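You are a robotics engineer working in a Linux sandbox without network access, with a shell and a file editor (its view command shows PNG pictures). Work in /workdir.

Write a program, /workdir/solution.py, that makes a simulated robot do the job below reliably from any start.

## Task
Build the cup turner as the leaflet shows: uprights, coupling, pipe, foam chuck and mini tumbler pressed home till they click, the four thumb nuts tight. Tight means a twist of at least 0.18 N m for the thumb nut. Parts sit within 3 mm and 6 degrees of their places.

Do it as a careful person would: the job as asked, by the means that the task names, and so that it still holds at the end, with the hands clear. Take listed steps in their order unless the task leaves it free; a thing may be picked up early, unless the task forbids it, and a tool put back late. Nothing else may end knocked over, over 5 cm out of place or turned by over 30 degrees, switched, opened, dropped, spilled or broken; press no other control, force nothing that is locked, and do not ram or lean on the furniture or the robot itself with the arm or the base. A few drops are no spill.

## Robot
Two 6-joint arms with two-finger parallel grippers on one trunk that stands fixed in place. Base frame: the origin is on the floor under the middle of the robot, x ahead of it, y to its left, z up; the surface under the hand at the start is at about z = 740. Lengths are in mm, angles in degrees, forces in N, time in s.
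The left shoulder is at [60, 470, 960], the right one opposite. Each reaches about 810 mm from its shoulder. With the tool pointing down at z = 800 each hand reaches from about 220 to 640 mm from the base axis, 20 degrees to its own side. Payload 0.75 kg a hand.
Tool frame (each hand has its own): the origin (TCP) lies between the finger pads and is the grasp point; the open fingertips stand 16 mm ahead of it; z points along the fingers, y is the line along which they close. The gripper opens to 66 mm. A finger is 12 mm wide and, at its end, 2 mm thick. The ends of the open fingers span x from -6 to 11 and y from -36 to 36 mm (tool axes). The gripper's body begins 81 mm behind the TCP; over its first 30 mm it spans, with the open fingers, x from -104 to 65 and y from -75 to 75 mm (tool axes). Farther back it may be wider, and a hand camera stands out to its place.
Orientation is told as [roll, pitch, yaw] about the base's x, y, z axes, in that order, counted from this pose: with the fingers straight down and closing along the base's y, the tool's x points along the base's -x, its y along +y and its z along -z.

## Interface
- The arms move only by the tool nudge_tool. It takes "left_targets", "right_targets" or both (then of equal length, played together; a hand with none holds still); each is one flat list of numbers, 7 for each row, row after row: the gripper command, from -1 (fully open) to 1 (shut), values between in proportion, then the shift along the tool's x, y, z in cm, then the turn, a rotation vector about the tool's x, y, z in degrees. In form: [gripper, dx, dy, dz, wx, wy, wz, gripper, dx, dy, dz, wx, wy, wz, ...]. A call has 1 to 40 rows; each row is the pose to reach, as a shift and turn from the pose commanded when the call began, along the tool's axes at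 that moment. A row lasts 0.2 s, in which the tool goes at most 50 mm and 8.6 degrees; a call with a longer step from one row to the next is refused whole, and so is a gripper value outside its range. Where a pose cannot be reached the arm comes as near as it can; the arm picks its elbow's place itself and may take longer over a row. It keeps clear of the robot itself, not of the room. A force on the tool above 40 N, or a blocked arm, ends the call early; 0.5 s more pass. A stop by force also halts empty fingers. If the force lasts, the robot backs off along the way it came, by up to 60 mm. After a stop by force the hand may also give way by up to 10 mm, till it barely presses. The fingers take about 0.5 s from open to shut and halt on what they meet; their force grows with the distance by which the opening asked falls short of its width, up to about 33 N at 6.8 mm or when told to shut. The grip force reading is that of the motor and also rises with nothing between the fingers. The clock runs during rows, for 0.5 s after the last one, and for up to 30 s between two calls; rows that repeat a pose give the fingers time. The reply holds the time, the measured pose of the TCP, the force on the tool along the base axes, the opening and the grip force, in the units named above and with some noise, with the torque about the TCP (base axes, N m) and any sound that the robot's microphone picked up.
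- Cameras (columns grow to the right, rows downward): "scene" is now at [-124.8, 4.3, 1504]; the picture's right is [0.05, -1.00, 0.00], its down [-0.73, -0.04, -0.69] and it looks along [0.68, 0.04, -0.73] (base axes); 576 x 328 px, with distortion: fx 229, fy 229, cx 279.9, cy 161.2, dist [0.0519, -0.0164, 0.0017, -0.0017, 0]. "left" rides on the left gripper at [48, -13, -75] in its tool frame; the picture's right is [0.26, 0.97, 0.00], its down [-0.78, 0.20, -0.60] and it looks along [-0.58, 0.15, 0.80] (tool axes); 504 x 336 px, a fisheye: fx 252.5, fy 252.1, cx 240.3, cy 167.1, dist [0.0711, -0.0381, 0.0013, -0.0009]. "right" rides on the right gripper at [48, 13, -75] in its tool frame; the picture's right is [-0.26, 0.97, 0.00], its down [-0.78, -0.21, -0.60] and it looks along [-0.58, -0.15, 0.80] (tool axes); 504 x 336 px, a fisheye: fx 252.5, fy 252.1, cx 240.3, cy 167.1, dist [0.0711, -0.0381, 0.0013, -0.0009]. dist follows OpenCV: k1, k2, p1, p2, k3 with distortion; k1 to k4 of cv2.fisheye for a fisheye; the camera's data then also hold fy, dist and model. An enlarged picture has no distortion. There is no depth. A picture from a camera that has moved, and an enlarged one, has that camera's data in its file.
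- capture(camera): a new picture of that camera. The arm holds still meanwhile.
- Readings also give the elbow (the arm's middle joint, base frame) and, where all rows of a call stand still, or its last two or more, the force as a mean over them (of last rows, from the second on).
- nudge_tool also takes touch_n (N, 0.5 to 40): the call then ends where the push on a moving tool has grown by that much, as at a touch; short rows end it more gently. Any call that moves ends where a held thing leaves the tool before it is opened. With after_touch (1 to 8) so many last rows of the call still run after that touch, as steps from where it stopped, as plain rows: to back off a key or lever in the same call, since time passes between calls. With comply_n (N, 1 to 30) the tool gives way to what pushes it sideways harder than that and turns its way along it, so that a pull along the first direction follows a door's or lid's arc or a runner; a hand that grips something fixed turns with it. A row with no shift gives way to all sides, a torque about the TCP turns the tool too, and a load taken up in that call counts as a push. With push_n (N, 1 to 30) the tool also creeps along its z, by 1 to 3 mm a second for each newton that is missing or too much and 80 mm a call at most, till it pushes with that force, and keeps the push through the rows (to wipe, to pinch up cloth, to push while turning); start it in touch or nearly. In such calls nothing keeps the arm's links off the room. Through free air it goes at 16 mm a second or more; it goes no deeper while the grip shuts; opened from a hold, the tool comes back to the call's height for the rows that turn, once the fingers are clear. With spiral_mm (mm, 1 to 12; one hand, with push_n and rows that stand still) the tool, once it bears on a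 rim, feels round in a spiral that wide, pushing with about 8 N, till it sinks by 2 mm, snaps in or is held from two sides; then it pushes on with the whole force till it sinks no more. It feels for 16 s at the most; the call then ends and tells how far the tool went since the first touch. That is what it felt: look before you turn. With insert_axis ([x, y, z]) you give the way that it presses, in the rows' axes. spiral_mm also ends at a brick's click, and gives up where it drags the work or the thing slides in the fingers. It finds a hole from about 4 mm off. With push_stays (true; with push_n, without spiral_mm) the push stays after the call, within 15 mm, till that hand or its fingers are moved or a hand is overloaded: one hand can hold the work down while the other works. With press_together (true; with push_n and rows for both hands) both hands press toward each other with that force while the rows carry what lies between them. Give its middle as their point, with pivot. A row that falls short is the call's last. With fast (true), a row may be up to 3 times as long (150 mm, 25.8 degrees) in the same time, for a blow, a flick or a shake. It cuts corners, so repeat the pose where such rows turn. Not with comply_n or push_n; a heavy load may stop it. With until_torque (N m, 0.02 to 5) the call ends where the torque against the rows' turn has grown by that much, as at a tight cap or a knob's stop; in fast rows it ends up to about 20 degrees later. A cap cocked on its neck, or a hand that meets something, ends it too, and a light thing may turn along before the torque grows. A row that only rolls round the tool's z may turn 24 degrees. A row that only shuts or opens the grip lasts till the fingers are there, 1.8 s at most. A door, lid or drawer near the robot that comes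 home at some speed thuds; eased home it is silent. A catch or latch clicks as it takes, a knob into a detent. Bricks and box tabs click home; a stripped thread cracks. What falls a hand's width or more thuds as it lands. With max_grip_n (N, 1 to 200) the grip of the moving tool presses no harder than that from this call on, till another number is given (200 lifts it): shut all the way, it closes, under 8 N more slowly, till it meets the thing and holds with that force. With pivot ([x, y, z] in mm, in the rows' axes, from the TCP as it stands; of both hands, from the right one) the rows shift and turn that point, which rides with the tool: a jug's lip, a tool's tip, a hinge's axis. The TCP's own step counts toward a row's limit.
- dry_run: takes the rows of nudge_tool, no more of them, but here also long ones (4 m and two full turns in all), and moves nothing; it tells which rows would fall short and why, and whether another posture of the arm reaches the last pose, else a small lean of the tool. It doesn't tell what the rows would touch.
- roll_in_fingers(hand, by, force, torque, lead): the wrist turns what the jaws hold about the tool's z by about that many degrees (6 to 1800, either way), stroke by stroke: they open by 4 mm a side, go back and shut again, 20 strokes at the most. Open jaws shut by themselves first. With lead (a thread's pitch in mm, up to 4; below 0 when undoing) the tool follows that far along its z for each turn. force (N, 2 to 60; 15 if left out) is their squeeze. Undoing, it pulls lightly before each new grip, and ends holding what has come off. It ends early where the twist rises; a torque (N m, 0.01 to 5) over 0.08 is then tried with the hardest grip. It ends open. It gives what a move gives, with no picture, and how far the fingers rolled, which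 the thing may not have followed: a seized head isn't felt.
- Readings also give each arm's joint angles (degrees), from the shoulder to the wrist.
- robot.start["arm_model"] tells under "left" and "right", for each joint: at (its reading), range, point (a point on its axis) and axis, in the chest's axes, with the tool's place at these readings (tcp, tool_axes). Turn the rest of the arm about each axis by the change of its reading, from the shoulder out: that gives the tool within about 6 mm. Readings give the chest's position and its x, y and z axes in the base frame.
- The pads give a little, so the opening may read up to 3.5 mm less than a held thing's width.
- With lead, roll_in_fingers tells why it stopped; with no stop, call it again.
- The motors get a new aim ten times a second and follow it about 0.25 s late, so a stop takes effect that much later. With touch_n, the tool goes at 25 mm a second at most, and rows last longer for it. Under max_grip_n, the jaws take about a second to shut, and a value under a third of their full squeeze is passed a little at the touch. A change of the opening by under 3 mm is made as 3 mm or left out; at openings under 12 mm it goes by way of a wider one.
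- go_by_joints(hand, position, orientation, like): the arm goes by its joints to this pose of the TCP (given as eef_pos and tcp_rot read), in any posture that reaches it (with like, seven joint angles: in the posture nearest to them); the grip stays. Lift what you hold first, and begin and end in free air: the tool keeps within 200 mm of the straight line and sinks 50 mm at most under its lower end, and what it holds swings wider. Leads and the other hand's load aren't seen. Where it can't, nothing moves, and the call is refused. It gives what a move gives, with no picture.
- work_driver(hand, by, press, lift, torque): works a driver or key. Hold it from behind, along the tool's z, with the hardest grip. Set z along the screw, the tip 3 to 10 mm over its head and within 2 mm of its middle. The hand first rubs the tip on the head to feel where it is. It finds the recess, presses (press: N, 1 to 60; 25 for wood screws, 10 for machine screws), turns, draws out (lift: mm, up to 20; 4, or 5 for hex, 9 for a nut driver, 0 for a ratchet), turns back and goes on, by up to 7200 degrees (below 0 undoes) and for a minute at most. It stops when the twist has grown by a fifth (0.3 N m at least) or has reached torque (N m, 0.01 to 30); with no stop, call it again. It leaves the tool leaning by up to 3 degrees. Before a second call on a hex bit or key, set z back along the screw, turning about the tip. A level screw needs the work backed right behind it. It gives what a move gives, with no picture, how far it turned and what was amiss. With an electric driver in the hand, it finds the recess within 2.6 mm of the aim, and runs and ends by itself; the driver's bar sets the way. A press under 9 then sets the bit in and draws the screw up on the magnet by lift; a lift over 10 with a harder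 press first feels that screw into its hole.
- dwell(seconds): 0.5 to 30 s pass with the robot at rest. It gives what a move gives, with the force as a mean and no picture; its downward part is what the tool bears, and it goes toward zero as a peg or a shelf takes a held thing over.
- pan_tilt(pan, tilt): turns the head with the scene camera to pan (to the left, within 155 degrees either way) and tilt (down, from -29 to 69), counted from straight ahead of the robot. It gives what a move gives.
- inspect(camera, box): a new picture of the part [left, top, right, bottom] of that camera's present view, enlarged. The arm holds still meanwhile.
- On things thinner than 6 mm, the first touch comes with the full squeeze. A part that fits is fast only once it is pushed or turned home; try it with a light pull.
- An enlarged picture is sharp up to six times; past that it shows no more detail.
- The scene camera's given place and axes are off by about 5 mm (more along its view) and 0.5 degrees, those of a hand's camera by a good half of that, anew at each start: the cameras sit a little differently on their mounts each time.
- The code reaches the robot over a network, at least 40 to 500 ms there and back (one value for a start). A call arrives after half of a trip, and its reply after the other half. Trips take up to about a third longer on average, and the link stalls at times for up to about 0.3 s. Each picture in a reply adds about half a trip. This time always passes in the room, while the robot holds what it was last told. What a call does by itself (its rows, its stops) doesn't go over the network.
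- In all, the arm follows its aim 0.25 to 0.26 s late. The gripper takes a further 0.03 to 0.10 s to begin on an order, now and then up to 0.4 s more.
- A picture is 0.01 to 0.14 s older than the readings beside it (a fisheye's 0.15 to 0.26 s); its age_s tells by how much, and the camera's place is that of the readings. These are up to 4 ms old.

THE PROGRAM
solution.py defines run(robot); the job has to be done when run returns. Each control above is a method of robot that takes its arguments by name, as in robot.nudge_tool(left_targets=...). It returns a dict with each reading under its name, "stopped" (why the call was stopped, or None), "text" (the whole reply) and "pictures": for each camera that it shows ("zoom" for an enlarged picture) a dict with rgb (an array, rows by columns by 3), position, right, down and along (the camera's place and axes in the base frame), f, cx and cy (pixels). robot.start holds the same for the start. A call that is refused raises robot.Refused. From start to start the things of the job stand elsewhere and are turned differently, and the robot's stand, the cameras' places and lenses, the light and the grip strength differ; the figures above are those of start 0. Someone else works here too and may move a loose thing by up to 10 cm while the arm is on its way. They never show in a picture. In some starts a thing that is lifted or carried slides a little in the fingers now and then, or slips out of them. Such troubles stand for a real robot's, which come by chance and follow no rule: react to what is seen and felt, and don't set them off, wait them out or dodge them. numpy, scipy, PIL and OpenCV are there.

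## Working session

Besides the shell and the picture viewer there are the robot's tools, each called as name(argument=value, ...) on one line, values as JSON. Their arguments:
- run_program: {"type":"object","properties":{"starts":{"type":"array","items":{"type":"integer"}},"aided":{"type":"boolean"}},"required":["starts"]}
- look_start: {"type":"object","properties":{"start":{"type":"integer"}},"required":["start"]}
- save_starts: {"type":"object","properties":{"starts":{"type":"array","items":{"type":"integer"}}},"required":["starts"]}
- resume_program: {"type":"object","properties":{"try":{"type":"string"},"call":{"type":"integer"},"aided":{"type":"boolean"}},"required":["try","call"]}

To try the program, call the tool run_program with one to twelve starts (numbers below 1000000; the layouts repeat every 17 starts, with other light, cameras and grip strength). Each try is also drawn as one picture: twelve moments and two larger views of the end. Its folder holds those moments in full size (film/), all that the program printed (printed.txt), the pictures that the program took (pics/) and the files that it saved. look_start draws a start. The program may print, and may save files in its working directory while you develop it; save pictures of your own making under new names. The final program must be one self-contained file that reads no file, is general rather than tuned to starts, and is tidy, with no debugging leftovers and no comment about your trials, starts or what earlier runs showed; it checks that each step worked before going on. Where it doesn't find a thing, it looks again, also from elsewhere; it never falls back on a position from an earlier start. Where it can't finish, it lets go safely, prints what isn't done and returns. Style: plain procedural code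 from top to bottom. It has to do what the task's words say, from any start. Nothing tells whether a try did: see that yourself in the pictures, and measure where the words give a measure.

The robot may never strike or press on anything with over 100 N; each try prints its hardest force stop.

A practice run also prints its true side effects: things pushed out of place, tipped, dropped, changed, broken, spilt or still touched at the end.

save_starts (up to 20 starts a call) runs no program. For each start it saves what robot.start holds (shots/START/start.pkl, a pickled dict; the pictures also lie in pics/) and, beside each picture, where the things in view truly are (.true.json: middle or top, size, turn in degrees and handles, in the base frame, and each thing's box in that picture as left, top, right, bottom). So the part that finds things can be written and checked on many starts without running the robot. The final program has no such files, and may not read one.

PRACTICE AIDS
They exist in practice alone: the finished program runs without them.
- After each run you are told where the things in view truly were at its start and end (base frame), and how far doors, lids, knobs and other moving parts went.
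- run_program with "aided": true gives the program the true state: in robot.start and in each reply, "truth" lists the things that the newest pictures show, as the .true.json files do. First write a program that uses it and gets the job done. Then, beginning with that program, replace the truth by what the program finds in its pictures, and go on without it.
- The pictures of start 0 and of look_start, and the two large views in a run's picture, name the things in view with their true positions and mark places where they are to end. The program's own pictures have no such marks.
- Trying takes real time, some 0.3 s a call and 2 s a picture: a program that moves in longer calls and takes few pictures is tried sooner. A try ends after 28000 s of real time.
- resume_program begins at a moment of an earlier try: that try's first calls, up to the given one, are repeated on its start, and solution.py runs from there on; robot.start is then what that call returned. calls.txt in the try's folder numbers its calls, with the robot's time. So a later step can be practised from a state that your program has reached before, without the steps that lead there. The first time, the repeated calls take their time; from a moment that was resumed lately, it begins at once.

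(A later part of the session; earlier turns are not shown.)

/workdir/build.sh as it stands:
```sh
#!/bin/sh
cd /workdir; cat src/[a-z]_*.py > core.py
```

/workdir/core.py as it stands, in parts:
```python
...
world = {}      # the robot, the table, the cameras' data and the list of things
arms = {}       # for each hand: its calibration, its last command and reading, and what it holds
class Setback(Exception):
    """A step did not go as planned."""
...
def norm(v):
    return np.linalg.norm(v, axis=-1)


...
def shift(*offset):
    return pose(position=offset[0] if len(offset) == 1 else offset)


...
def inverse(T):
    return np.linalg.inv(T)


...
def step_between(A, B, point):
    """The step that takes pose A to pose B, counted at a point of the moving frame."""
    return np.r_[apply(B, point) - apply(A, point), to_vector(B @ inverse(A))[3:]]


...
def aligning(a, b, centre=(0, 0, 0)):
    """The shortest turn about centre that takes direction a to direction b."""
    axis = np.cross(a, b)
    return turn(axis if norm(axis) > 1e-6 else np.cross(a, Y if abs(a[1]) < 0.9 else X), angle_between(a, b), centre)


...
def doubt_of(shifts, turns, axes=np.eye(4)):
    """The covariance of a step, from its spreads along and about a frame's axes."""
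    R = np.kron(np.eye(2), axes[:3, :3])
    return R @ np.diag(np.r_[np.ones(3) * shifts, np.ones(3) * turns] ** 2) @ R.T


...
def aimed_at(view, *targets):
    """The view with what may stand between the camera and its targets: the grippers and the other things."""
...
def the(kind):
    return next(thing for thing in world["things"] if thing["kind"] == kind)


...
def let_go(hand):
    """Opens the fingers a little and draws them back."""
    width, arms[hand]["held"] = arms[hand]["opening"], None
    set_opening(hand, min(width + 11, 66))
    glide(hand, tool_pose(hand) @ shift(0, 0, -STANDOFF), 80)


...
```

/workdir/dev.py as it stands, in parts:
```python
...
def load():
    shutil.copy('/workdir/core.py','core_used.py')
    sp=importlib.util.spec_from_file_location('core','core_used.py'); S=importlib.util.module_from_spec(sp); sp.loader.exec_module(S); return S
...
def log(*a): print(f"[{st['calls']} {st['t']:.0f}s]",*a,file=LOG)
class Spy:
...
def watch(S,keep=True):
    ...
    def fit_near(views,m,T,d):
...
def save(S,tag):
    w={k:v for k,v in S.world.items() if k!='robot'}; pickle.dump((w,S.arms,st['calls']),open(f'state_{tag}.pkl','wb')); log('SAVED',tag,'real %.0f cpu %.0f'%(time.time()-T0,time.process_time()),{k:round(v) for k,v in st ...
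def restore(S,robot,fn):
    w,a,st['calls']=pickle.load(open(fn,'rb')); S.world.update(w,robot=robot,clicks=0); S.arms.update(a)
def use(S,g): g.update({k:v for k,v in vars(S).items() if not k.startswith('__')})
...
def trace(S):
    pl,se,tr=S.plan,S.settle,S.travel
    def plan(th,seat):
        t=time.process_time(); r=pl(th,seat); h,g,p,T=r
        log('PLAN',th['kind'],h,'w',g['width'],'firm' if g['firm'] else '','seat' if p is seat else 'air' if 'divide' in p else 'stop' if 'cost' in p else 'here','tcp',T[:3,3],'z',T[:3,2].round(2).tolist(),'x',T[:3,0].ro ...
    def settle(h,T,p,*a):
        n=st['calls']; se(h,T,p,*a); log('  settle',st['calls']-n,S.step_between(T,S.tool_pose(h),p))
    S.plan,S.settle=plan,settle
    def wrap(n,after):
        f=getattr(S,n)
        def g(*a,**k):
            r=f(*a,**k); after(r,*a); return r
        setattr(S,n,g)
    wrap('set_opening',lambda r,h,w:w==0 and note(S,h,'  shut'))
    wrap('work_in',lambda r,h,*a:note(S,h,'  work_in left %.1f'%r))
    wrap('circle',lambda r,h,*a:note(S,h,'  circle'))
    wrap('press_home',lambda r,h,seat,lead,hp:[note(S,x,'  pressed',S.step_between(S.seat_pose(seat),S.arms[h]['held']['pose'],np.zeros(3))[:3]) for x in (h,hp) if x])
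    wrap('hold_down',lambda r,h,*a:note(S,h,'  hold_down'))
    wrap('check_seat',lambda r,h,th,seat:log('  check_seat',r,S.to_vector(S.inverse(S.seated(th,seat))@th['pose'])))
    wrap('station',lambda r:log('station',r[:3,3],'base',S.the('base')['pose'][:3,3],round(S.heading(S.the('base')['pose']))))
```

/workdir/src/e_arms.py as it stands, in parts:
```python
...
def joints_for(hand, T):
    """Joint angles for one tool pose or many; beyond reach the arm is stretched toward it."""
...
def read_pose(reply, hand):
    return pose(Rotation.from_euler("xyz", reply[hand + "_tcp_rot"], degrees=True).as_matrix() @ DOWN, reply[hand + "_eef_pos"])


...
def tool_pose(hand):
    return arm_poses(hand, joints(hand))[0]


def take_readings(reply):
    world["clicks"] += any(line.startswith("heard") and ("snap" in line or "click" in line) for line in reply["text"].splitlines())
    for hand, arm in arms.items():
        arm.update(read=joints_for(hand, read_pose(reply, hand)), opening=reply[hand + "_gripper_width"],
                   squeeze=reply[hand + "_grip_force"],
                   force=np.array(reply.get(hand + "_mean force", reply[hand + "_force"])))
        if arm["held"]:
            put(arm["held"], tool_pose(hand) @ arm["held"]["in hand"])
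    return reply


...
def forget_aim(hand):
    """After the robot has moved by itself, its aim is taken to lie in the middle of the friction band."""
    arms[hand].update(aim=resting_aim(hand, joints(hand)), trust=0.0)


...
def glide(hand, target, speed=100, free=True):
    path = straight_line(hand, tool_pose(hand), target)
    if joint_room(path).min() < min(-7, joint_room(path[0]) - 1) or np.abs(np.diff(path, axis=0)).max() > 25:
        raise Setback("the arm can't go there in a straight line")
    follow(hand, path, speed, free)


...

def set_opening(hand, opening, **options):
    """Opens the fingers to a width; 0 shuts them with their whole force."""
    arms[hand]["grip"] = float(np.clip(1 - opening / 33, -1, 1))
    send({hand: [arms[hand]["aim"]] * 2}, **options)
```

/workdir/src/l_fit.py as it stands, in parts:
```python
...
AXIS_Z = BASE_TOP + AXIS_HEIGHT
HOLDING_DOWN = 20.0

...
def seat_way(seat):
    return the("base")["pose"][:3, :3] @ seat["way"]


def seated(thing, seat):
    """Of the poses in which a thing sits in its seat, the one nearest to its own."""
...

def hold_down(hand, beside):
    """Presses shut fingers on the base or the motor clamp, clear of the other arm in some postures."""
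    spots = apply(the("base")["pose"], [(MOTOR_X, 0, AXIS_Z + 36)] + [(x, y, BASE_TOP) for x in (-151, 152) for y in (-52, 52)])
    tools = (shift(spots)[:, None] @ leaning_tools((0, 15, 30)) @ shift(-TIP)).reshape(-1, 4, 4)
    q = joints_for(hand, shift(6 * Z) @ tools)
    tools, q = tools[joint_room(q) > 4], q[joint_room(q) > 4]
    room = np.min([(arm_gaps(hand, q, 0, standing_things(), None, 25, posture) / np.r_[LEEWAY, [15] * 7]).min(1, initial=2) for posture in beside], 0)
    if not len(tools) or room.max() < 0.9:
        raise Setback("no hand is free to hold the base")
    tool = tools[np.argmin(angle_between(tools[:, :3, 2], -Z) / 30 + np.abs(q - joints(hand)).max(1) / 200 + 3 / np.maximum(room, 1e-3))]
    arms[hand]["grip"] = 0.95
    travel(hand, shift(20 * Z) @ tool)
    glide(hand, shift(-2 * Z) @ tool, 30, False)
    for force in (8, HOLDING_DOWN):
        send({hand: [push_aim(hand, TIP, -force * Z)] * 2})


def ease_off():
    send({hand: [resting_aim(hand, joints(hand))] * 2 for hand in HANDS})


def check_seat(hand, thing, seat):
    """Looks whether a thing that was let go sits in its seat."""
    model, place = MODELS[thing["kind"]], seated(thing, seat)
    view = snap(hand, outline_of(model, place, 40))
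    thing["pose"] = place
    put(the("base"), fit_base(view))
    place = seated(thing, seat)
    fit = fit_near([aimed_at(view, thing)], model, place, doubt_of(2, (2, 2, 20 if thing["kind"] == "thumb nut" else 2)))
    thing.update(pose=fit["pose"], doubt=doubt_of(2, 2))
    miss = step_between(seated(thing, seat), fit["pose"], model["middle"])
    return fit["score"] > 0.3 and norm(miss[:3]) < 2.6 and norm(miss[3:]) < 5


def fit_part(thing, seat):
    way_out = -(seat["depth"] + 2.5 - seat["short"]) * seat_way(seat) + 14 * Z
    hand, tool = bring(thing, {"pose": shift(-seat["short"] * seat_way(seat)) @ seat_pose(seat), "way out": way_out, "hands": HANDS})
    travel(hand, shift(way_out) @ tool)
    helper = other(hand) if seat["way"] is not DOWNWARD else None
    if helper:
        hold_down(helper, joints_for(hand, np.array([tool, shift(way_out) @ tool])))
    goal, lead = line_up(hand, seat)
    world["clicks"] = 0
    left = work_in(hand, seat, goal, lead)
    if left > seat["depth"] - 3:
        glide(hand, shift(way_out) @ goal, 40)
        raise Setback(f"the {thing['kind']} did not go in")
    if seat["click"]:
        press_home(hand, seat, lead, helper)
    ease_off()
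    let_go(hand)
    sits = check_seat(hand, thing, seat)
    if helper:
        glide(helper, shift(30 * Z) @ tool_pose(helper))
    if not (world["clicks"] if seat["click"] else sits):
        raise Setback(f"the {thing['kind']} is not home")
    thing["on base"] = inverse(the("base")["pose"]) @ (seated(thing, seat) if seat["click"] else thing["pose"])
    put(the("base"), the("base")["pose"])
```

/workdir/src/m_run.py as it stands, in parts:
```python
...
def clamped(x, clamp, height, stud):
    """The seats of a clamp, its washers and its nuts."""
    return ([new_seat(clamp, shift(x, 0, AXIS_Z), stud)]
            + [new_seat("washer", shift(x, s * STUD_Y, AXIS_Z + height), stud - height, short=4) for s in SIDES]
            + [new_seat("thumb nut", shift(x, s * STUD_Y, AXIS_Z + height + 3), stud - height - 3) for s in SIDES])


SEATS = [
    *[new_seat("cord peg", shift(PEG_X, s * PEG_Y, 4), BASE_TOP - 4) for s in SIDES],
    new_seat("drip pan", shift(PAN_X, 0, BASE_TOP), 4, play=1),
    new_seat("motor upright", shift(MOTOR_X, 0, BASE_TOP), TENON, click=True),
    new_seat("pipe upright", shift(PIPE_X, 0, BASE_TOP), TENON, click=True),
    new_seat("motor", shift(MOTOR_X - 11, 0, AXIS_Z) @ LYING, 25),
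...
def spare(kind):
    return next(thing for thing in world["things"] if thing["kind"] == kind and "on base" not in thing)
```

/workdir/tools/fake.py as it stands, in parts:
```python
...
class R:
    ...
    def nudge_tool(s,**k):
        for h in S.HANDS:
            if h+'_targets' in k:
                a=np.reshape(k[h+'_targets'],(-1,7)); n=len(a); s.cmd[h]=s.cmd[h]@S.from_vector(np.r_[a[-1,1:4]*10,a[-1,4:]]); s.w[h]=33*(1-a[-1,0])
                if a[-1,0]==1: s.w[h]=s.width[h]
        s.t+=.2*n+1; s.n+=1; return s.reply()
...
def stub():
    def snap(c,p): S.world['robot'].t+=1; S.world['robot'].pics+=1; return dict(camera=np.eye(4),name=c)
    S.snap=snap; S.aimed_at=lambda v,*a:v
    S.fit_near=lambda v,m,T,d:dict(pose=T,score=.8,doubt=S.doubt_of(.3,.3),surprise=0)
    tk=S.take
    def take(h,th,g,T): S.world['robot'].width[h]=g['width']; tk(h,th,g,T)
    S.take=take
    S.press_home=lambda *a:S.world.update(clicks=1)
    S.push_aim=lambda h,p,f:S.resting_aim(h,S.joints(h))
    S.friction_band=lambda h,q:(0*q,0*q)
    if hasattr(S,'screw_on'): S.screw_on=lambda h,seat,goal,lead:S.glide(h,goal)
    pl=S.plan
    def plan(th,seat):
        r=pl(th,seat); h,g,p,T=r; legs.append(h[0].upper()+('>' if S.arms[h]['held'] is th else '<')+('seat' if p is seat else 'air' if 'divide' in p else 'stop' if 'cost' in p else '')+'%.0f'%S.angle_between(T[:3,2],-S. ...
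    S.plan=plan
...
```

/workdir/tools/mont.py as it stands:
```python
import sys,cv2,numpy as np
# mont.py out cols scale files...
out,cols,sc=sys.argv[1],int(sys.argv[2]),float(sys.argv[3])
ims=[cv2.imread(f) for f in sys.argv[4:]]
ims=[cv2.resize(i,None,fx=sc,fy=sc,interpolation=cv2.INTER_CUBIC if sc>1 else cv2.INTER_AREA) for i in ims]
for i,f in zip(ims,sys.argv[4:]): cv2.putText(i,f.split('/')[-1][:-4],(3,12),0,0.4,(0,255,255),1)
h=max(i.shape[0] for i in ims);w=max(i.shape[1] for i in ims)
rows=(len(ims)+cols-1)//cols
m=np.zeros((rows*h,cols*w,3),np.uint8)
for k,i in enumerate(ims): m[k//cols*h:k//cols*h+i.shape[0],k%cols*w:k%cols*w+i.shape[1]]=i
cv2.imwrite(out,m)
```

```bash
cd /workdir; cat > /tmp/e.py <<'EOF'
import sys; sys.path.insert(0,'/tmp'); from ed import *
sub('src/e_arms.py','''        arm.update(read=joints_for(hand, read_pose(reply, hand)), opening=reply[hand + "_gripper_width"],
                   squeeze=reply[hand + "_grip_force"],
''','''        arm.update(read=joints_for(hand, read_pose(reply, hand)), opening=reply[hand + "_gripper_width"],
                   squeeze=reply[hand + "_grip_force"], twist=read_pose(reply, hand)[:3, 2] @ reply[hand + "_wrist_torque"],
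''')
sub('src/e_arms.py','''def set_opening(''','''def roll(hand, by, opening, step=23, **options):
    """Sets the fingers and turns the last joint alone; tells whether the turn was stopped."""
    arm = arms[hand]
    arm["grip"] = 1 - opening / 33
    rows = [(arm["grip"], 0, 0, 0, 0, 0, angle) for angle in np.linspace(0, by, int(abs(by) / step) + 2)]
    reply = take_readings(world["robot"].nudge_tool(**{hand + "_targets": np.ravel(rows).tolist()}, **options))
    arm["aim"][5] += by
    if reply["stopped"]:
        forget_aim(hand)
    return bool(reply["stopped"])


def set_opening(''')
sub('src/l_fit.py','''def hold_down(''','''def screw_on(hand):
    """Runs the held nut down in strokes of the wrist, and tightens it till the wrist bears enough twist."""
    arm, seated_yet = arms[hand], False
    arm["held"] = None
    for _ in range(16):
        if arm["read"][5] > 100:
            roll(hand, -60 if seated_yet else -60 * ((arm["read"][5] + 165) // 60), 41)
        if not seated_yet:
            seated_yet = roll(hand, 150 - arm["read"][5], 0, until_torque=0.1)
        elif roll(hand, 60, 0, 3, until_torque=TIGHT):
            roll(hand, 3, 0, 1.5)
            if -arm["twist"] > TIGHT:
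                return
    raise Setback("the thumb nut does not get tight")


def hold_down(''')
sub('src/l_fit.py','HOLDING_DOWN = 20.0','HOLDING_DOWN, TIGHT = 20.0, 0.25')
sub('src/l_fit.py','''    ease_off()
    let_go(hand)''','''    ease_off()
    if thing["kind"] == "thumb nut":
        screw_on(hand)
    let_go(hand)''')
sub('src/m_run.py','stud - height - 3) for','stud - height - 3, short=4) for')
sub('dev.py',"    wrap('hold_down'","    wrap('roll',lambda r,h,by,w,*a:w==0 and log('  roll %.0f'%by,r,'j5 %.1f dq %.1f twist %.2f w %.1f'%(S.arms[h]['read'][5],(S.arms[h]['read']-S.arms[h]['aim'])[5],S.arms[h]['twist'],S.arms[h]['opening']),S.tool_pose(h)[:3,3]))\n    wrap('hold_down'")
sub('tools/fake.py',"S.screw_on=lambda h,seat,goal,lead:S.glide(h,goal)","S.screw_on=lambda h:setattr(S.world['robot'],'t',S.world['robot'].t+70)")
EOF
python3 /tmp/e.py; ./build.sh
cat > solution.py <<'EOF'
import sys; sys.path.insert(0,'/workdir')
import dev,pickle,traceback; from dev import log,np
def run(robot):
    S=dev.load(); dev.watch(S); dev.trace(S); robot=dev.Spy(robot); dev.restore(S,robot,'/workdir/runs/019_start0/state_8.pkl'); dev.use(S,globals())
    try:
        for k in (9,10,11):
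            seat=SEATS[k]; log('=====',k,seat['kind']); S.fit_part(spare(seat['kind']),seat); dev.save(S,k)
    except Exception: log(traceback.format_exc()); dev.save(S,'fail')
EOF
```

```text
(no output)
```

resume_program(try="019_start0", call=327)

```text
start 0: the program ran to its end; ended at 803 s after 56 calls; force stops 0; side effects: none; picture: runs/022_start0/film.png
truly, at the start (base frame, mm): turner base middle [481.0, 73.0, 753.0], turned -114.0 degrees; motor clamp middle [390.0, 530.0, 764.0], turned -31.0 degrees; thick washer middle [308.0, 497.0, 760.0], turned 91.0 degrees; thick washer middle [309.0, 443.0, 760.0], turned 91.0 degrees; pipe clamp middle [401.0, 426.0, 760.0], turned -89.0 degrees; thick washer middle [310.0, 389.0, 760.0], turned 91.0 degrees; thick washer middle [311.0, 335.0, 760.0], turned 91.0 degrees; gear motor middle [523.0, 351.0, 777.0], turned -180.0 degrees; drip pan middle [406.0, -212.0, 758.0], turned -95.0 degrees; cord peg middle [396.0, -317.0, 786.0], turned 85.0 degrees; cord peg middle [393.0, -353.0, 786.0], turned 85.0 degrees; motor upright middle [520.0, 500.0, 823.0], turned -89.0 degrees; thumb nut middle [340.0, -174.0, 762.0], turned 85.0 degrees; thumb nut middle [306.0, -130.0, 749.0], turned 86.0 degrees; pipe upright middle [521.0, 428.0, 816.0], turned -89.0 degrees; thumb nut middle [330.0, -282.0, 762.0], turned 85.0 degrees
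truly, at the end (base frame, mm): turner base middle [330.0, 100.0, 753.0], turned -91.0 degrees; motor clamp middle [331.0, 224.0, 859.0], turned -91.0 degrees; thick washer middle [371.0, 224.0, 879.0], turned 89.0 degrees; thick washer middle [292.0, 225.0, 879.0], turned 87.0 degrees; pipe clamp middle [401.0, 426.0, 760.0], turned -89.0 degrees; thick washer middle [310.0, 389.0, 760.0], turned 91.0 degrees; thick washer middle [311.0, 335.0, 760.0], turned 91.0 degrees; gear motor middle [331.0, 214.0, 840.0], turned -1.0 degrees; drip pan middle [406.0, -212.0, 758.0], turned -95.0 degrees; cord peg middle [396.0, -317.0, 786.0], turned 85.0 degrees; cord peg middle [393.0, -353.0, 786.0], turned 85.0 degrees; motor upright middle [331.0, 225.0, 820.0], turned -91.0 degrees; thumb nut middle [340.0, -174.0, 762.0], turned 85.0 degrees; thumb nut middle [306.0, -130.0, 749.0], turned 86.0 degrees; pipe upright middle [329.0, 108.0, 814.0], turned -91.0 degrees; thumb nut middle [371.0, 224.0, 888.0], turned 119.0 degrees
```

```bash
cd /workdir; cat runs/022_start0/log.txt | cut -c1-200
```

```text
[327 0s] ===== 9 thumb nut
[327 0s] PLAN thumb nut right w 27  here tcp [ 334.8 -281.3  776.7] z [-0.02, 0.07, -1.0] x [-0.56, -0.83, -0.04] 2.1s
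[330 655s]   #1 thumb nut right sc 0.81 su 6 [ 0.3  2.3 -1.7 -3.7 -1.2 -1.3] 0.4s
[332 660s]   settle 2 [ 0.5  0.7  0.4  0.4 -0.2  0.1]
[334 664s]   settle 1 [-0.1  0.7 -0.6  0.1  0.   0.2]
[335 665s]   shut tcp [ 334.7 -277.6  774.4] F [ 0.4 -0.1 -0.5] M [0.07, -0.11, -0.01] w 26.1 g 33.3
[336 668s] PLAN thumb nut right w 27  stop tcp [275.1 -40.2 784.8] z [-0.0, 0.0, -1.0] x [0.5, -0.87, -0.0] 2.1s
[338 674s]   #2 thumb nut right sc 0.62 su 3 [ 0.3  0.4  1.2 -0.2  0.1 -0. ] 0.2s
[339 676s]   settle 1 [ 0.8  0.2 -0.6 -0.  -0.2 -0. ]
[342 682s] PLAN thumb nut left w 27 firm here tcp [276.7 -42.9 781.8] z [-0.0, -0.0, -1.0] x [0.5, 0.87, -0.0] 0.5s
[345 693s]   #3 thumb nut left sc 0.73 su 5 [ 0.4 -6.  -1.7 -0.4  0.3 -0.1] 0.2s
[347 698s]   settle 2 [ 0.4  0.1 -0.7  0.   0.2  0.1]
[350 703s]   settle 2 [-0.3 -0.4  0.2  0.1 -0.3  0.1]
[351 704s]   shut tcp [276.6 -49.5 780.6] F [-0.3 -0.1 -0.1] M [-0.01, -0.06, 0.01] w 25.7 g 32.9
[352 707s] PLAN thumb nut left w 27 firm seat tcp [368.2 221.2 906.8] z [-0.0, 0.01, -1.0] x [-0.0, 1.0, 0.01] 0.5s
[354 711s]   #4 base+ left sc 0.48 su 2 [0.  0.1 1.3 0.4 0.1 0. ] 0.3s
[354 711s]   #5 thumb nut left sc 0.56 su 5 [ 0.6 -0.   1.1  0.2  0.2 -0.2] 0.1s
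[354 711s]   #6 thumb nut left sc 0.56 su 4 [ 0.6  0.   1.2  0.2  0.3 -0.2] 0.2s
[356 716s]   settle 2 [-0.2  0.3 -1.   0.3  0.1 -0.1]
[357 716s]   #7 base+ left sc 0.45 su 1 [ 0.3 -0.9  1.   0.2  0.1  0. ] 0.3s
[357 716s]   #8 thumb nut left sc 0.54 su 0 [ 0.1 -0.1 -0.1 -0.  -0.2 -0. ] 0.1s
[357 716s]   #9 thumb nut left sc 0.54 su 0 [ 0.1 -0.1 -0.1 -0.  -0.2 -0. ] 0.2s
[360 723s]   work_in left 1.6 tcp [367.7 221.  905.2] F [ 0.7 -0.1 -2.6] M [-0.17, -0.18, -0.03] w 25.7 g 33.0
[362 727s]   roll 100 False j5 149.7 dq -0.5 twist 0.00 w 25.7 [367.4 223.1 904.9]
[364 736s]   roll 299 False j5 148.8 dq -0.4 twist 0.00 w 26.1 [369.5 222.3 905.6]
[366 745s]   roll 300 False j5 149.6 dq -0.2 twist 0.02 w 26.1 [369.2 222.2 906.1]
[368 753s]   roll 299 False j5 148.5 dq -0.7 twist -0.02 w 26.1 [368.6 222.4 906.3]
[370 762s]   roll 301 False j5 149.3 dq -0.4 twist 0.01 w 26.1 [368.5 222.7 906.7]
[372 770s]   roll 300 False j5 148.7 dq -0.6 twist 0.00 w 26.1 [368.9 222.7 906.7]
[374 779s]   roll 300 False j5 148.4 dq -0.8 twist -0.02 w 26.1 [368.7 222.7 906.8]
[376 787s]   roll 300 False j5 148.5 dq -0.9 twist -0.10 w 26.1 [368.8 222.5 907. ]
[378 793s]   >> nudge_tool stopped in row 4 (left hand): the torque grew by the amount asked; the commanded pose is now the measured one ['stopped in row 4 (left hand): the torque grew by the amount a
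[378 793s]   roll 300 True j5 -139.3 dq 0.0 twist 0.17 w 26.1 [369.  222.4 907.3]
[379 796s]   >> nudge_tool stopped in row 6 (left hand): the torque grew by the amount asked; the commanded pose is now the measured one ['stopped in row 6 (left hand): the torque grew by the amount a
[379 796s]   roll 60 True j5 -129.8 dq 0.0 twist 0.24 w 26.1 [369.4 222.4 907. ]
[380 798s]   roll 3 False j5 -128.6 dq -1.8 twist -0.31 w 26.1 [369.4 222.5 907. ]
[383 802s]   #10 base+ left sc 0.49 su 2 [ 0.6  0.6 -0.4  0.  -0.1 -0.9] 0.4s
[383 802s]   #11 thumb nut left sc 0.68 su 5 [ 0.5  1.8 -4.1  0.3  0.3 -0.3] 0.4s
[383 802s]   check_seat False [ 0.5 -1.8 -4.1 -0.1 -0.4 -0. ]
[383 802s] Traceback (most recent call last):
  File "solution.py", line 7, in run
    seat=SEATS[k]; log('=====',k,seat['kind']); S.fit_part(spare(seat['kind']),seat); dev.save(S,k)
                                                ~~~~~~~~~~^^^^^^^^^^^^^^^^^^^^^^^^^^
  File "/workdir/runs/022_start0/core_used.py", line 1767, in fit_part
    raise Setback(f"the {thing['kind']} is not home")
core.Setback: the thumb nut is not home

[383 802s] SAVED fail real 193 cpu 11 {'real_nudge_tool': 172, 'n_nudge_tool': 50, 'real_inspect': 10, 'n_inspect': 6}
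```

```bash
cd /workdir; python3 tools/mont.py /tmp/m.png 3 1 runs/022_start0/ov/{007,010,011}.jpg
```

```text
(no output)
```

View /tmp/m.png

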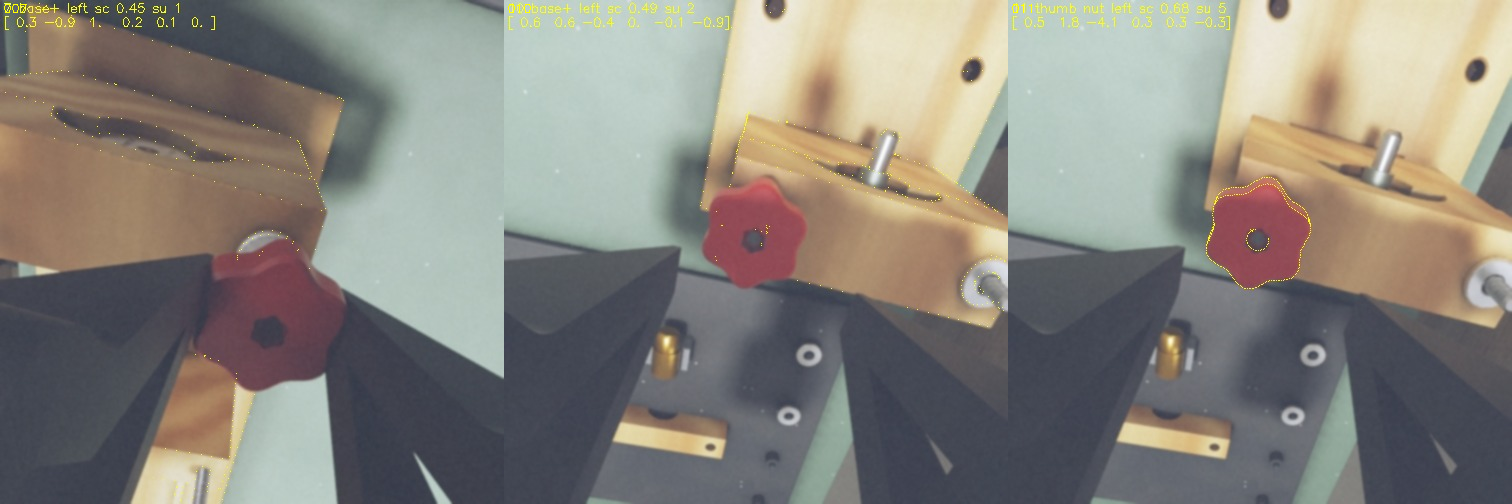

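```bash
cd /workdir; cat > /tmp/e.py <<'EOF'
import sys; sys.path.insert(0,'/tmp'); from ed import *
cut('src/l_fit.py','def screw_on(','def hold_down(','''def screw_on(hand):
    """Runs the held nut down in strokes of the wrist, then tightens it in short steps till the wrist bears enough twist."""
    arm, down = arms[hand], False
    arm["held"] = None
    for _ in range(28):
        if arm["read"][5] > (150 if down else 100):
            roll(hand, -60 if down else -60 * ((arm["read"][5] + 165) // 60), 41)
        if not down:
            down = roll(hand, 150 - arm["read"][5], 0, until_torque=0.1)
            continue
        roll(hand, np.clip(100 * (TIGHT + arm["twist"]), 4, 10), 0, 4)
        if -arm["twist"] > TIGHT:
            return
    raise Setback("the thumb nut does not get tight")


''')
sub('src/l_fit.py','20.0, 0.25','20.0, 0.33')
sub('src/l_fit.py','''    fit = fit_near([aimed_at(view, thing)], model, place, doubt_of(2, (2, 2, 20 if thing["kind"] == "thumb nut" else 2)))
''','''    doubt = doubt_of((0.7, 0.7, 2.5), (2, 2, 20 if thing["kind"] == "thumb nut" else 2), aligning(Z, seat_way(seat)))
    fit = fit_near([aimed_at(view, thing)], model, place, doubt)
''')
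EOF
python3 /tmp/e.py; ./build.sh
cat > solution.py <<'EOF'
import sys; sys.path.insert(0,'/workdir')
import dev,pickle,traceback; from dev import log,np
def run(robot):
    S=dev.load(); dev.watch(S); dev.trace(S); robot=dev.Spy(robot); dev.restore(S,robot,'/workdir/runs/022_start0/state_fail.pkl'); dev.use(S,globals())
    try:
        n=max((t for t in world['things'] if t['kind']=='thumb nut'),key=lambda t:t['pose'][2,3]); S.check_seat('left',n,SEATS[9]); n['on base']=inverse(the('base')['pose'])@seated(n,SEATS[9])
        for k in (10,11,12):
            seat=SEATS[k]; log('=====',k,seat['kind']); S.fit_part(spare(seat['kind']),seat); dev.save(S,k)
    except Exception: log(traceback.format_exc()); dev.save(S,'fail')
EOF
```

```text
(no output)
```

resume_program(try="022_start0", call=383)

```text
start 0: the program ran to its end; ended at 969 s after 55 calls; force stops 0; side effects: none; picture: runs/023_start0/film.png
truly, at the start (base frame, mm): turner base middle [481.0, 73.0, 753.0], turned -114.0 degrees; motor clamp middle [390.0, 530.0, 764.0], turned -31.0 degrees; thick washer middle [308.0, 497.0, 760.0], turned 91.0 degrees; thick washer middle [309.0, 443.0, 760.0], turned 91.0 degrees; pipe clamp middle [401.0, 426.0, 760.0], turned -89.0 degrees; thick washer middle [310.0, 389.0, 760.0], turned 91.0 degrees; thick washer middle [311.0, 335.0, 760.0], turned 91.0 degrees; gear motor middle [523.0, 351.0, 777.0], turned -180.0 degrees; drip pan middle [406.0, -212.0, 758.0], turned -95.0 degrees; cord peg middle [396.0, -317.0, 786.0], turned 85.0 degrees; cord peg middle [393.0, -353.0, 786.0], turned 85.0 degrees; motor upright middle [520.0, 500.0, 823.0], turned -89.0 degrees; thumb nut middle [340.0, -174.0, 762.0], turned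 85.0 degrees; thumb nut middle [306.0, -130.0, 749.0], turned 86.0 degrees; pipe upright middle [521.0, 428.0, 816.0], turned -89.0 degrees; thumb nut middle [330.0, -282.0, 762.0], turned 85.0 degrees
truly, at the end (base frame, mm): turner base middle [327.0, 100.0, 753.0], turned -90.0 degrees; motor clamp middle [326.0, 224.0, 859.0], turned -90.0 degrees; thick washer middle [367.0, 224.0, 879.0], turned 92.0 degrees; thick washer middle [288.0, 225.0, 879.0], turned 94.0 degrees; pipe clamp middle [401.0, 426.0, 760.0], turned -89.0 degrees; thick washer middle [310.0, 389.0, 760.0], turned 91.0 degrees; thick washer middle [311.0, 335.0, 760.0], turned 91.0 degrees; gear motor middle [327.0, 214.0, 841.0], turned 0.0 degrees; drip pan middle [406.0, -212.0, 758.0], turned -95.0 degrees; cord peg middle [396.0, -317.0, 786.0], turned 85.0 degrees; cord peg middle [393.0, -353.0, 786.0], turned 85.0 degrees; motor upright middle [327.0, 225.0, 820.0], turned -90.0 degrees; thumb nut middle [287.0, 225.0, 888.0], turned 36.0 degrees; thumb nut middle [306.0, -130.0, 749.0], turned 86.0 degrees; pipe upright middle [328.0, 108.0, 814.0], turned -90.0 degrees; thumb nut middle [367.0, 225.0, 888.0], turned 122.0 degrees
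```

```bash
cd /workdir; cat runs/023_start0/log.txt | cut -c1-200
```

```text
[384 0s]   #1 base+ left sc 0.49 su 5 [-3.   0.6 -0.9  0.3  0.1 -1.2] 0.5s
[384 0s]   #2 thumb nut left sc 0.67 su 9 [-0.6  1.7 -3.5 -0.4  0.1  0.2] 0.4s
[384 0s]   check_seat False [ 1.4 -1.1 -3.5  0.4  0.1  0. ]
[384 0s] ===== 10 thumb nut
[384 0s] PLAN thumb nut right w 27  here tcp [ 346.2 -175.8  776.3] z [-0.09, -0.03, -1.0] x [-0.99, 0.1, 0.09] 2.8s
[387 815s]   #3 thumb nut right sc 0.77 su 9 [ 1.2  1.3 -1.5  1.2 -5.   0.3] 0.5s
[389 820s]   settle 2 [-0.1  1.3 -0.4  0.   0.3 -0.1]
[390 822s]   settle 0 [ 0.3  0.  -0.1 -0.1  0.1 -0. ]
[391 824s]   shut tcp [ 346.3 -174.7  775. ] F [0.3 0.3 0.1] M [0.05, 0.0, -0.02] w 25.7 g 32.5
[392 826s] PLAN thumb nut right w 27  stop tcp [272.9 -39.7 784.7] z [-0.0, -0.0, -1.0] x [-1.0, 0.0, 0.0] 2.3s
[394 831s]   #4 thumb nut right sc 0.64 su 4 [ 0.9 -0.5  0.9  0.4 -0.3  0.1] 0.2s
[395 834s]   settle 1 [-0.6  0.5  1.   0.3  0.1 -0.3]
[398 840s] PLAN thumb nut left w 27 firm here tcp [270.1 -39.3 781.1] z [0.0, 0.0, -1.0] x [0.5, 0.87, 0.0] 0.6s
[401 850s]   #5 thumb nut left sc 0.74 su 1 [-1.6 -2.9 -0.6 -0.2  0.6 -0. ] 0.3s
[403 855s]   settle 2 [ 0.5 -1.2  0.7  0.4 -0.2  0.1]
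[405 858s]   settle 1 [ 0.9  0.2 -0.2  0.   0.2  0.4]
[406 860s]   shut tcp [269.6 -42.3 780.6] F [-0.9  1.8  0.2] M [0.01, -0.01, -0.02] w 26.1 g 32.3
[407 862s] PLAN thumb nut left w 27 firm seat tcp [290.9 224.4 906.4] z [-0.0, 0.0, -1.0] x [0.88, 0.47, -0.0] 0.7s
[409 866s]   #6 base+ left sc 0.51 su 4 [ 1.3 -1.2 -0.5  0.3 -0.2  1.2] 0.5s
[409 866s]   #7 thumb nut left sc 0.57 su 8 [ 0.1 -0.6  1.4 -1.2 -1.1 -0.1] 0.2s
[409 866s]   #8 thumb nut left sc 0.57 su 7 [ 0.1 -0.6  1.5 -1.2 -1.2 -0.1] 0.3s
[411 872s]   settle 2 [ 0.1  0.3  0.4  0.3 -0.   0.1]
[412 872s]   #9 base+ left sc 0.56 su 2 [ 0.4 -0.3 -1.   0.4 -0.2  0.3] 0.4s
[412 872s]   #10 thumb nut left sc 0.62 su 0 [ 0.1 -0.   0.1 -0.4 -0.3  0.1] 0.2s
[415 879s]   work_in left 3.9 tcp [289.3 222.6 904.8] F [-1.1  2.   8.2] M [0.1, 0.03, 0.04] w 26.1 g 33.0
[418 889s]   roll 286 False j5 148.5 dq -0.5 twist -0.06 w 26.1 [289.6 222.6 905. ]
[420 899s]   roll 300 False j5 148.9 dq -0.5 twist -0.02 w 26.1 [289.8 222.5 905.2]
[422 910s]   roll 300 False j5 149.6 dq 0.0 twist -0.07 w 26.1 [289.6 222.5 905.6]
[424 921s]   roll 299 False j5 148.7 dq -0.3 twist -0.05 w 26.1 [290.1 222.1 905.9]
[426 930s]   roll 300 False j5 148.8 dq -0.5 twist -0.04 w 26.1 [290.  222.  906.2]
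[428 941s]   roll 300 False j5 148.5 dq -0.8 twist -0.05 w 26.1 [290.2 222.1 906.1]
[430 952s]   roll 300 False j5 149.1 dq -0.2 twist -0.05 w 26.1 [290.1 221.8 906.4]
[432 959s]   >> nudge_tool stopped in row 6 (left hand): the torque grew by the amount asked; the commanded pose is now the measured one ['stopped in row 6 (left hand): the torque grew by the amount a
[432 959s]   roll 300 True j5 -76.2 dq 0.0 twist 0.11 w 26.1 [288.7 221.3 906.3]
[433 961s]   roll 10 False j5 -68.1 dq -2.0 twist -0.20 w 26.1 [288.7 221.4 906.3]
[434 962s]   roll 10 False j5 -58.3 dq -2.2 twist -0.31 w 26.1 [288.8 221.6 906.2]
[435 964s]   roll 4 False j5 -54.6 dq -2.4 twist -0.34 w 26.1 [288.7 221.7 906.1]
[438 968s]   #11 base+ left sc 0.51 su 2 [-0.7 -0.9  0.3  0.   0.2  0.7] 0.5s
[438 968s]   #12 thumb nut left sc 0.58 su 10 [  1.1   1.3  -4.4  -0.4  -0.  -21.8] 0.5s
[438 968s]   check_seat False [ 1.2  1.1 -4.4 -0.3  0.1  0. ]
[438 968s] Traceback (most recent call last):
  File "solution.py", line 8, in run
    seat=SEATS[k]; log('=====',k,seat['kind']); S.fit_part(spare(seat['kind']),seat); dev.save(S,k)
                                                ~~~~~~~~~~^^^^^^^^^^^^^^^^^^^^^^^^^^
  File "/workdir/runs/023_start0/core_used.py", line 1768, in fit_part
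    raise Setback(f"the {thing['kind']} is not home")
core.Setback: the thumb nut is not home

[438 968s] SAVED fail real 370 cpu 14 {'real_inspect': 12, 'n_inspect': 7, 'real_nudge_tool': 174, 'n_nudge_tool': 48}
```

```bash
cd /workdir; cat > /tmp/e.py <<'EOF'
import sys; sys.path.insert(0,'/tmp'); from ed import *
cut('src/l_fit.py','''    thing.update(pose=fit["pose"], doubt=doubt_of(2, 2))''','def fit_part(','''    thing.update(pose=fit["pose"], doubt=doubt_of(2, 2))
    miss, way = step_between(seated(thing, seat), fit["pose"], model["middle"]), seat_way(seat)
    if fit["score"] < 0.3 or miss[:3] @ way < -2.6 or norm(np.cross(miss[:3], way)) > 2.6 or norm(miss[3:]) > 5:
        return False
    thing["pose"] = shift(-(miss[:3] @ way) * way) @ fit["pose"]
    return True


''')
EOF
python3 /tmp/e.py; ./build.sh
cat > solution.py <<'EOF'
import sys; sys.path.insert(0,'/workdir')
import dev,pickle,traceback; from dev import log,np
def run(robot):
    S=dev.load(); dev.watch(S); dev.trace(S); robot=dev.Spy(robot); dev.restore(S,robot,'/workdir/runs/023_start0/state_fail.pkl'); dev.use(S,globals())
    try:
        n=max((t for t in world['things'] if t['kind']=='thumb nut' and 'on base' not in t),key=lambda t:t['pose'][2,3]); n['on base']=inverse(the('base')['pose'])@seated(n,SEATS[10])
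        for k in (11,12):
            seat=SEATS[k]; log('=====',k,seat['kind']); S.fit_part(spare(seat['kind']),seat); dev.save(S,k)
    except Exception: log(traceback.format_exc()); dev.save(S,'fail')
EOF
```

```text
(no output)
```

resume_program(try="023_start0", call=438)

```text
start 0: the program ran to its end; ended at 985 s after 7 calls; force stops 0; side effects: none; picture: runs/024_start0/film.png
truly, at the start (base frame, mm): turner base middle [481.0, 73.0, 753.0], turned -114.0 degrees; motor clamp middle [390.0, 530.0, 764.0], turned -31.0 degrees; thick washer middle [308.0, 497.0, 760.0], turned 91.0 degrees; thick washer middle [309.0, 443.0, 760.0], turned 91.0 degrees; pipe clamp middle [401.0, 426.0, 760.0], turned -89.0 degrees; thick washer middle [310.0, 389.0, 760.0], turned 91.0 degrees; thick washer middle [311.0, 335.0, 760.0], turned 91.0 degrees; gear motor middle [523.0, 351.0, 777.0], turned -180.0 degrees; drip pan middle [406.0, -212.0, 758.0], turned -95.0 degrees; cord peg middle [396.0, -317.0, 786.0], turned 85.0 degrees; cord peg middle [393.0, -353.0, 786.0], turned 85.0 degrees; motor upright middle [520.0, 500.0, 823.0], turned -89.0 degrees; thumb nut middle [340.0, -174.0, 762.0], turned 85.0 degrees; thumb nut middle [306.0, -130.0, 749.0], turned 86.0 degrees; pipe upright middle [521.0, 428.0, 816.0], turned -89.0 degrees; thumb nut middle [330.0, -282.0, 762.0], turned 85.0 degrees
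truly, at the end (base frame, mm): turner base middle [327.0, 100.0, 753.0], turned -90.0 degrees; motor clamp middle [326.0, 224.0, 859.0], turned -90.0 degrees; thick washer middle [288.0, 225.0, 879.0], turned 94.0 degrees; pipe clamp middle [401.0, 426.0, 760.0], turned -89.0 degrees; thick washer middle [310.0, 389.0, 760.0], turned 91.0 degrees; thick washer middle [311.0, 335.0, 760.0], turned 91.0 degrees; gear motor middle [327.0, 214.0, 841.0], turned 0.0 degrees; drip pan middle [406.0, -212.0, 758.0], turned -95.0 degrees; cord peg middle [396.0, -317.0, 786.0], turned 85.0 degrees; cord peg middle [393.0, -353.0, 786.0], turned 85.0 degrees; motor upright middle [327.0, 225.0, 820.0], turned -90.0 degrees; thumb nut middle [287.0, 225.0, 888.0], turned 36.0 degrees; thumb nut middle [306.0, -130.0, 749.0], turned 86.0 degrees; pipe upright middle [328.0, 108.0, 814.0], turned -90.0 degrees; thumb nut middle [367.0, 225.0, 888.0], turned 122.0 degrees; thumb nut middle [353.0, -383.0, 754.0], turned 96.0 degrees
```

```bash
cd /workdir; cat runs/024_start0/log.txt | cut -c1-200
```

```text
[438 0s] ===== 11 coupling
[438 0s] PLAN coupling left w 18 firm here tcp [401.3 353.6 780.6] z [-0.01, 0.26, -0.97] x [0.02, -0.97, -0.26] 0.4s
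[440 975s]   #1 coupling left sc 0.45 su 2 [ 0.2 -2.8  3.3 -2.7  1.   0.4] 0.3s
[441 978s]   settle 1 [ 0.  -0.  -1.1 -0.1  0.2 -0.2]
[442 980s]   settle 0 [ 0.2  0.3  0.7  0.1 -0.1  0. ]
[443 982s]   shut tcp [401.7 351.4 784.6] F [-2.5  1.5  0.1] M [-0.07, -0.07, -0.08] w 27.7 g 32.7
[445 985s] Traceback (most recent call last):
  File "solution.py", line 8, in run
    seat=SEATS[k]; log('=====',k,seat['kind']); S.fit_part(spare(seat['kind']),seat); dev.save(S,k)
                                                ~~~~~~~~~~^^^^^^^^^^^^^^^^^^^^^^^^^^
  File "/workdir/runs/024_start0/core_used.py", line 1750, in fit_part
    hand, tool = bring(thing, {"pose": shift(-seat["short"] * seat_way(seat)) @ seat_pose(seat), "way out": way_out, "hands": HANDS})
                 ~~~~~^^^^^^^^^^^^^^^^^^^^^^^^^^^^^^^^^^^^^^^^^^^^^^^^^^^^^^^^^^^^^^^^^^^^^^^^^^^^^^^^^^^^^^^^^^^^^^^^^^^^^^^^^^^^^^^
  File "/workdir/runs/024_start0/core_used.py", line 1508, in bring
    take(hand, thing, grip, tool)
    ~~~~^^^^^^^^^^^^^^^^^^^^^^^^^
  File "/workdir/runs/024_start0/core_used.py", line 1470, in take
    raise Setback(f"the fingers missed the {thing['kind']}")
core.Setback: the fingers missed the coupling

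[445 985s] SAVED fail real 208 cpu 2 {'real_nudge_tool': 12, 'n_nudge_tool': 6, 'real_inspect': 1, 'n_inspect': 1}
```

```bash
cd /workdir; python3 - <<'EOF'
import pickle,cv2,numpy as np,glob
d=pickle.load(open('runs/024_start0/ov/001.pkl','rb'))
a=d['pic']['rgb'][...,::-1]; b=cv2.imread('runs/024_start0/ov/001.jpg')
cv2.imwrite('/tmp/m.png',cv2.resize(np.hstack([a,b]),None,fx=1.5,fy=1.5,interpolation=cv2.INTER_CUBIC))
EOF
grep -o '"name": "brass coupling"[^}]*' shots/*/*.true.json shots/*/pics/*.true.json start0/pics/*.json 2>/dev/null | head -5; ls shots | head -30; ls tools
```

```text
shots/13/pics/000_left.true.json:"name": "brass coupling", "centre": [565.0, 392.0, 770.0], "size": [18.0, 18.0, 32.0], "yaw": 179.0, "tilt": 90, "foot_top_z": [761.0, 779.0], "box": [305, 200, 316, 209]
shots/13/pics/000_right.true.json:"name": "brass coupling", "centre": [565.0, 392.0, 770.0], "size": [18.0, 18.0, 32.0], "yaw": 179.0, "tilt": 90, "foot_top_z": [761.0, 779.0]
shots/13/pics/000_scene.true.json:"name": "brass coupling", "centre": [565.0, 392.0, 770.0], "size": [18.0, 18.0, 32.0], "yaw": 179.0, "tilt": 90, "foot_top_z": [761.0, 779.0], "box": [246, 130, 253, 134]
shots/7/pics/000_left.true.json:"name": "brass coupling", "centre": [515.0, 242.0, 770.0], "size": [18.0, 18.0, 32.0], "yaw": 179.0, "tilt": 90, "foot_top_z": [761.0, 779.0]
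shots/7/pics/000_right.true.json:"name": "brass coupling", "centre": [515.0, 242.0, 770.0], "size": [18.0, 18.0, 32.0], "yaw": 179.0, "tilt": 90, "foot_top_z": [761.0, 779.0]
0
1
10
11
12
13
14
15
16
2
3
4
5
6
7
8
9
__pycache__
col.py
dyn.py
dyn2.py
dyn3.py
ed.py
fake.py
fing.py
fitdim.py
fitdim2.py
fitscene.py
fitup.py
kin1.py
kin2.py
kin3.py
kin4.py
kin5.py
m1.py
m2.py
m3.py
mont.py
pm.py
stiff.py
viz.py
```

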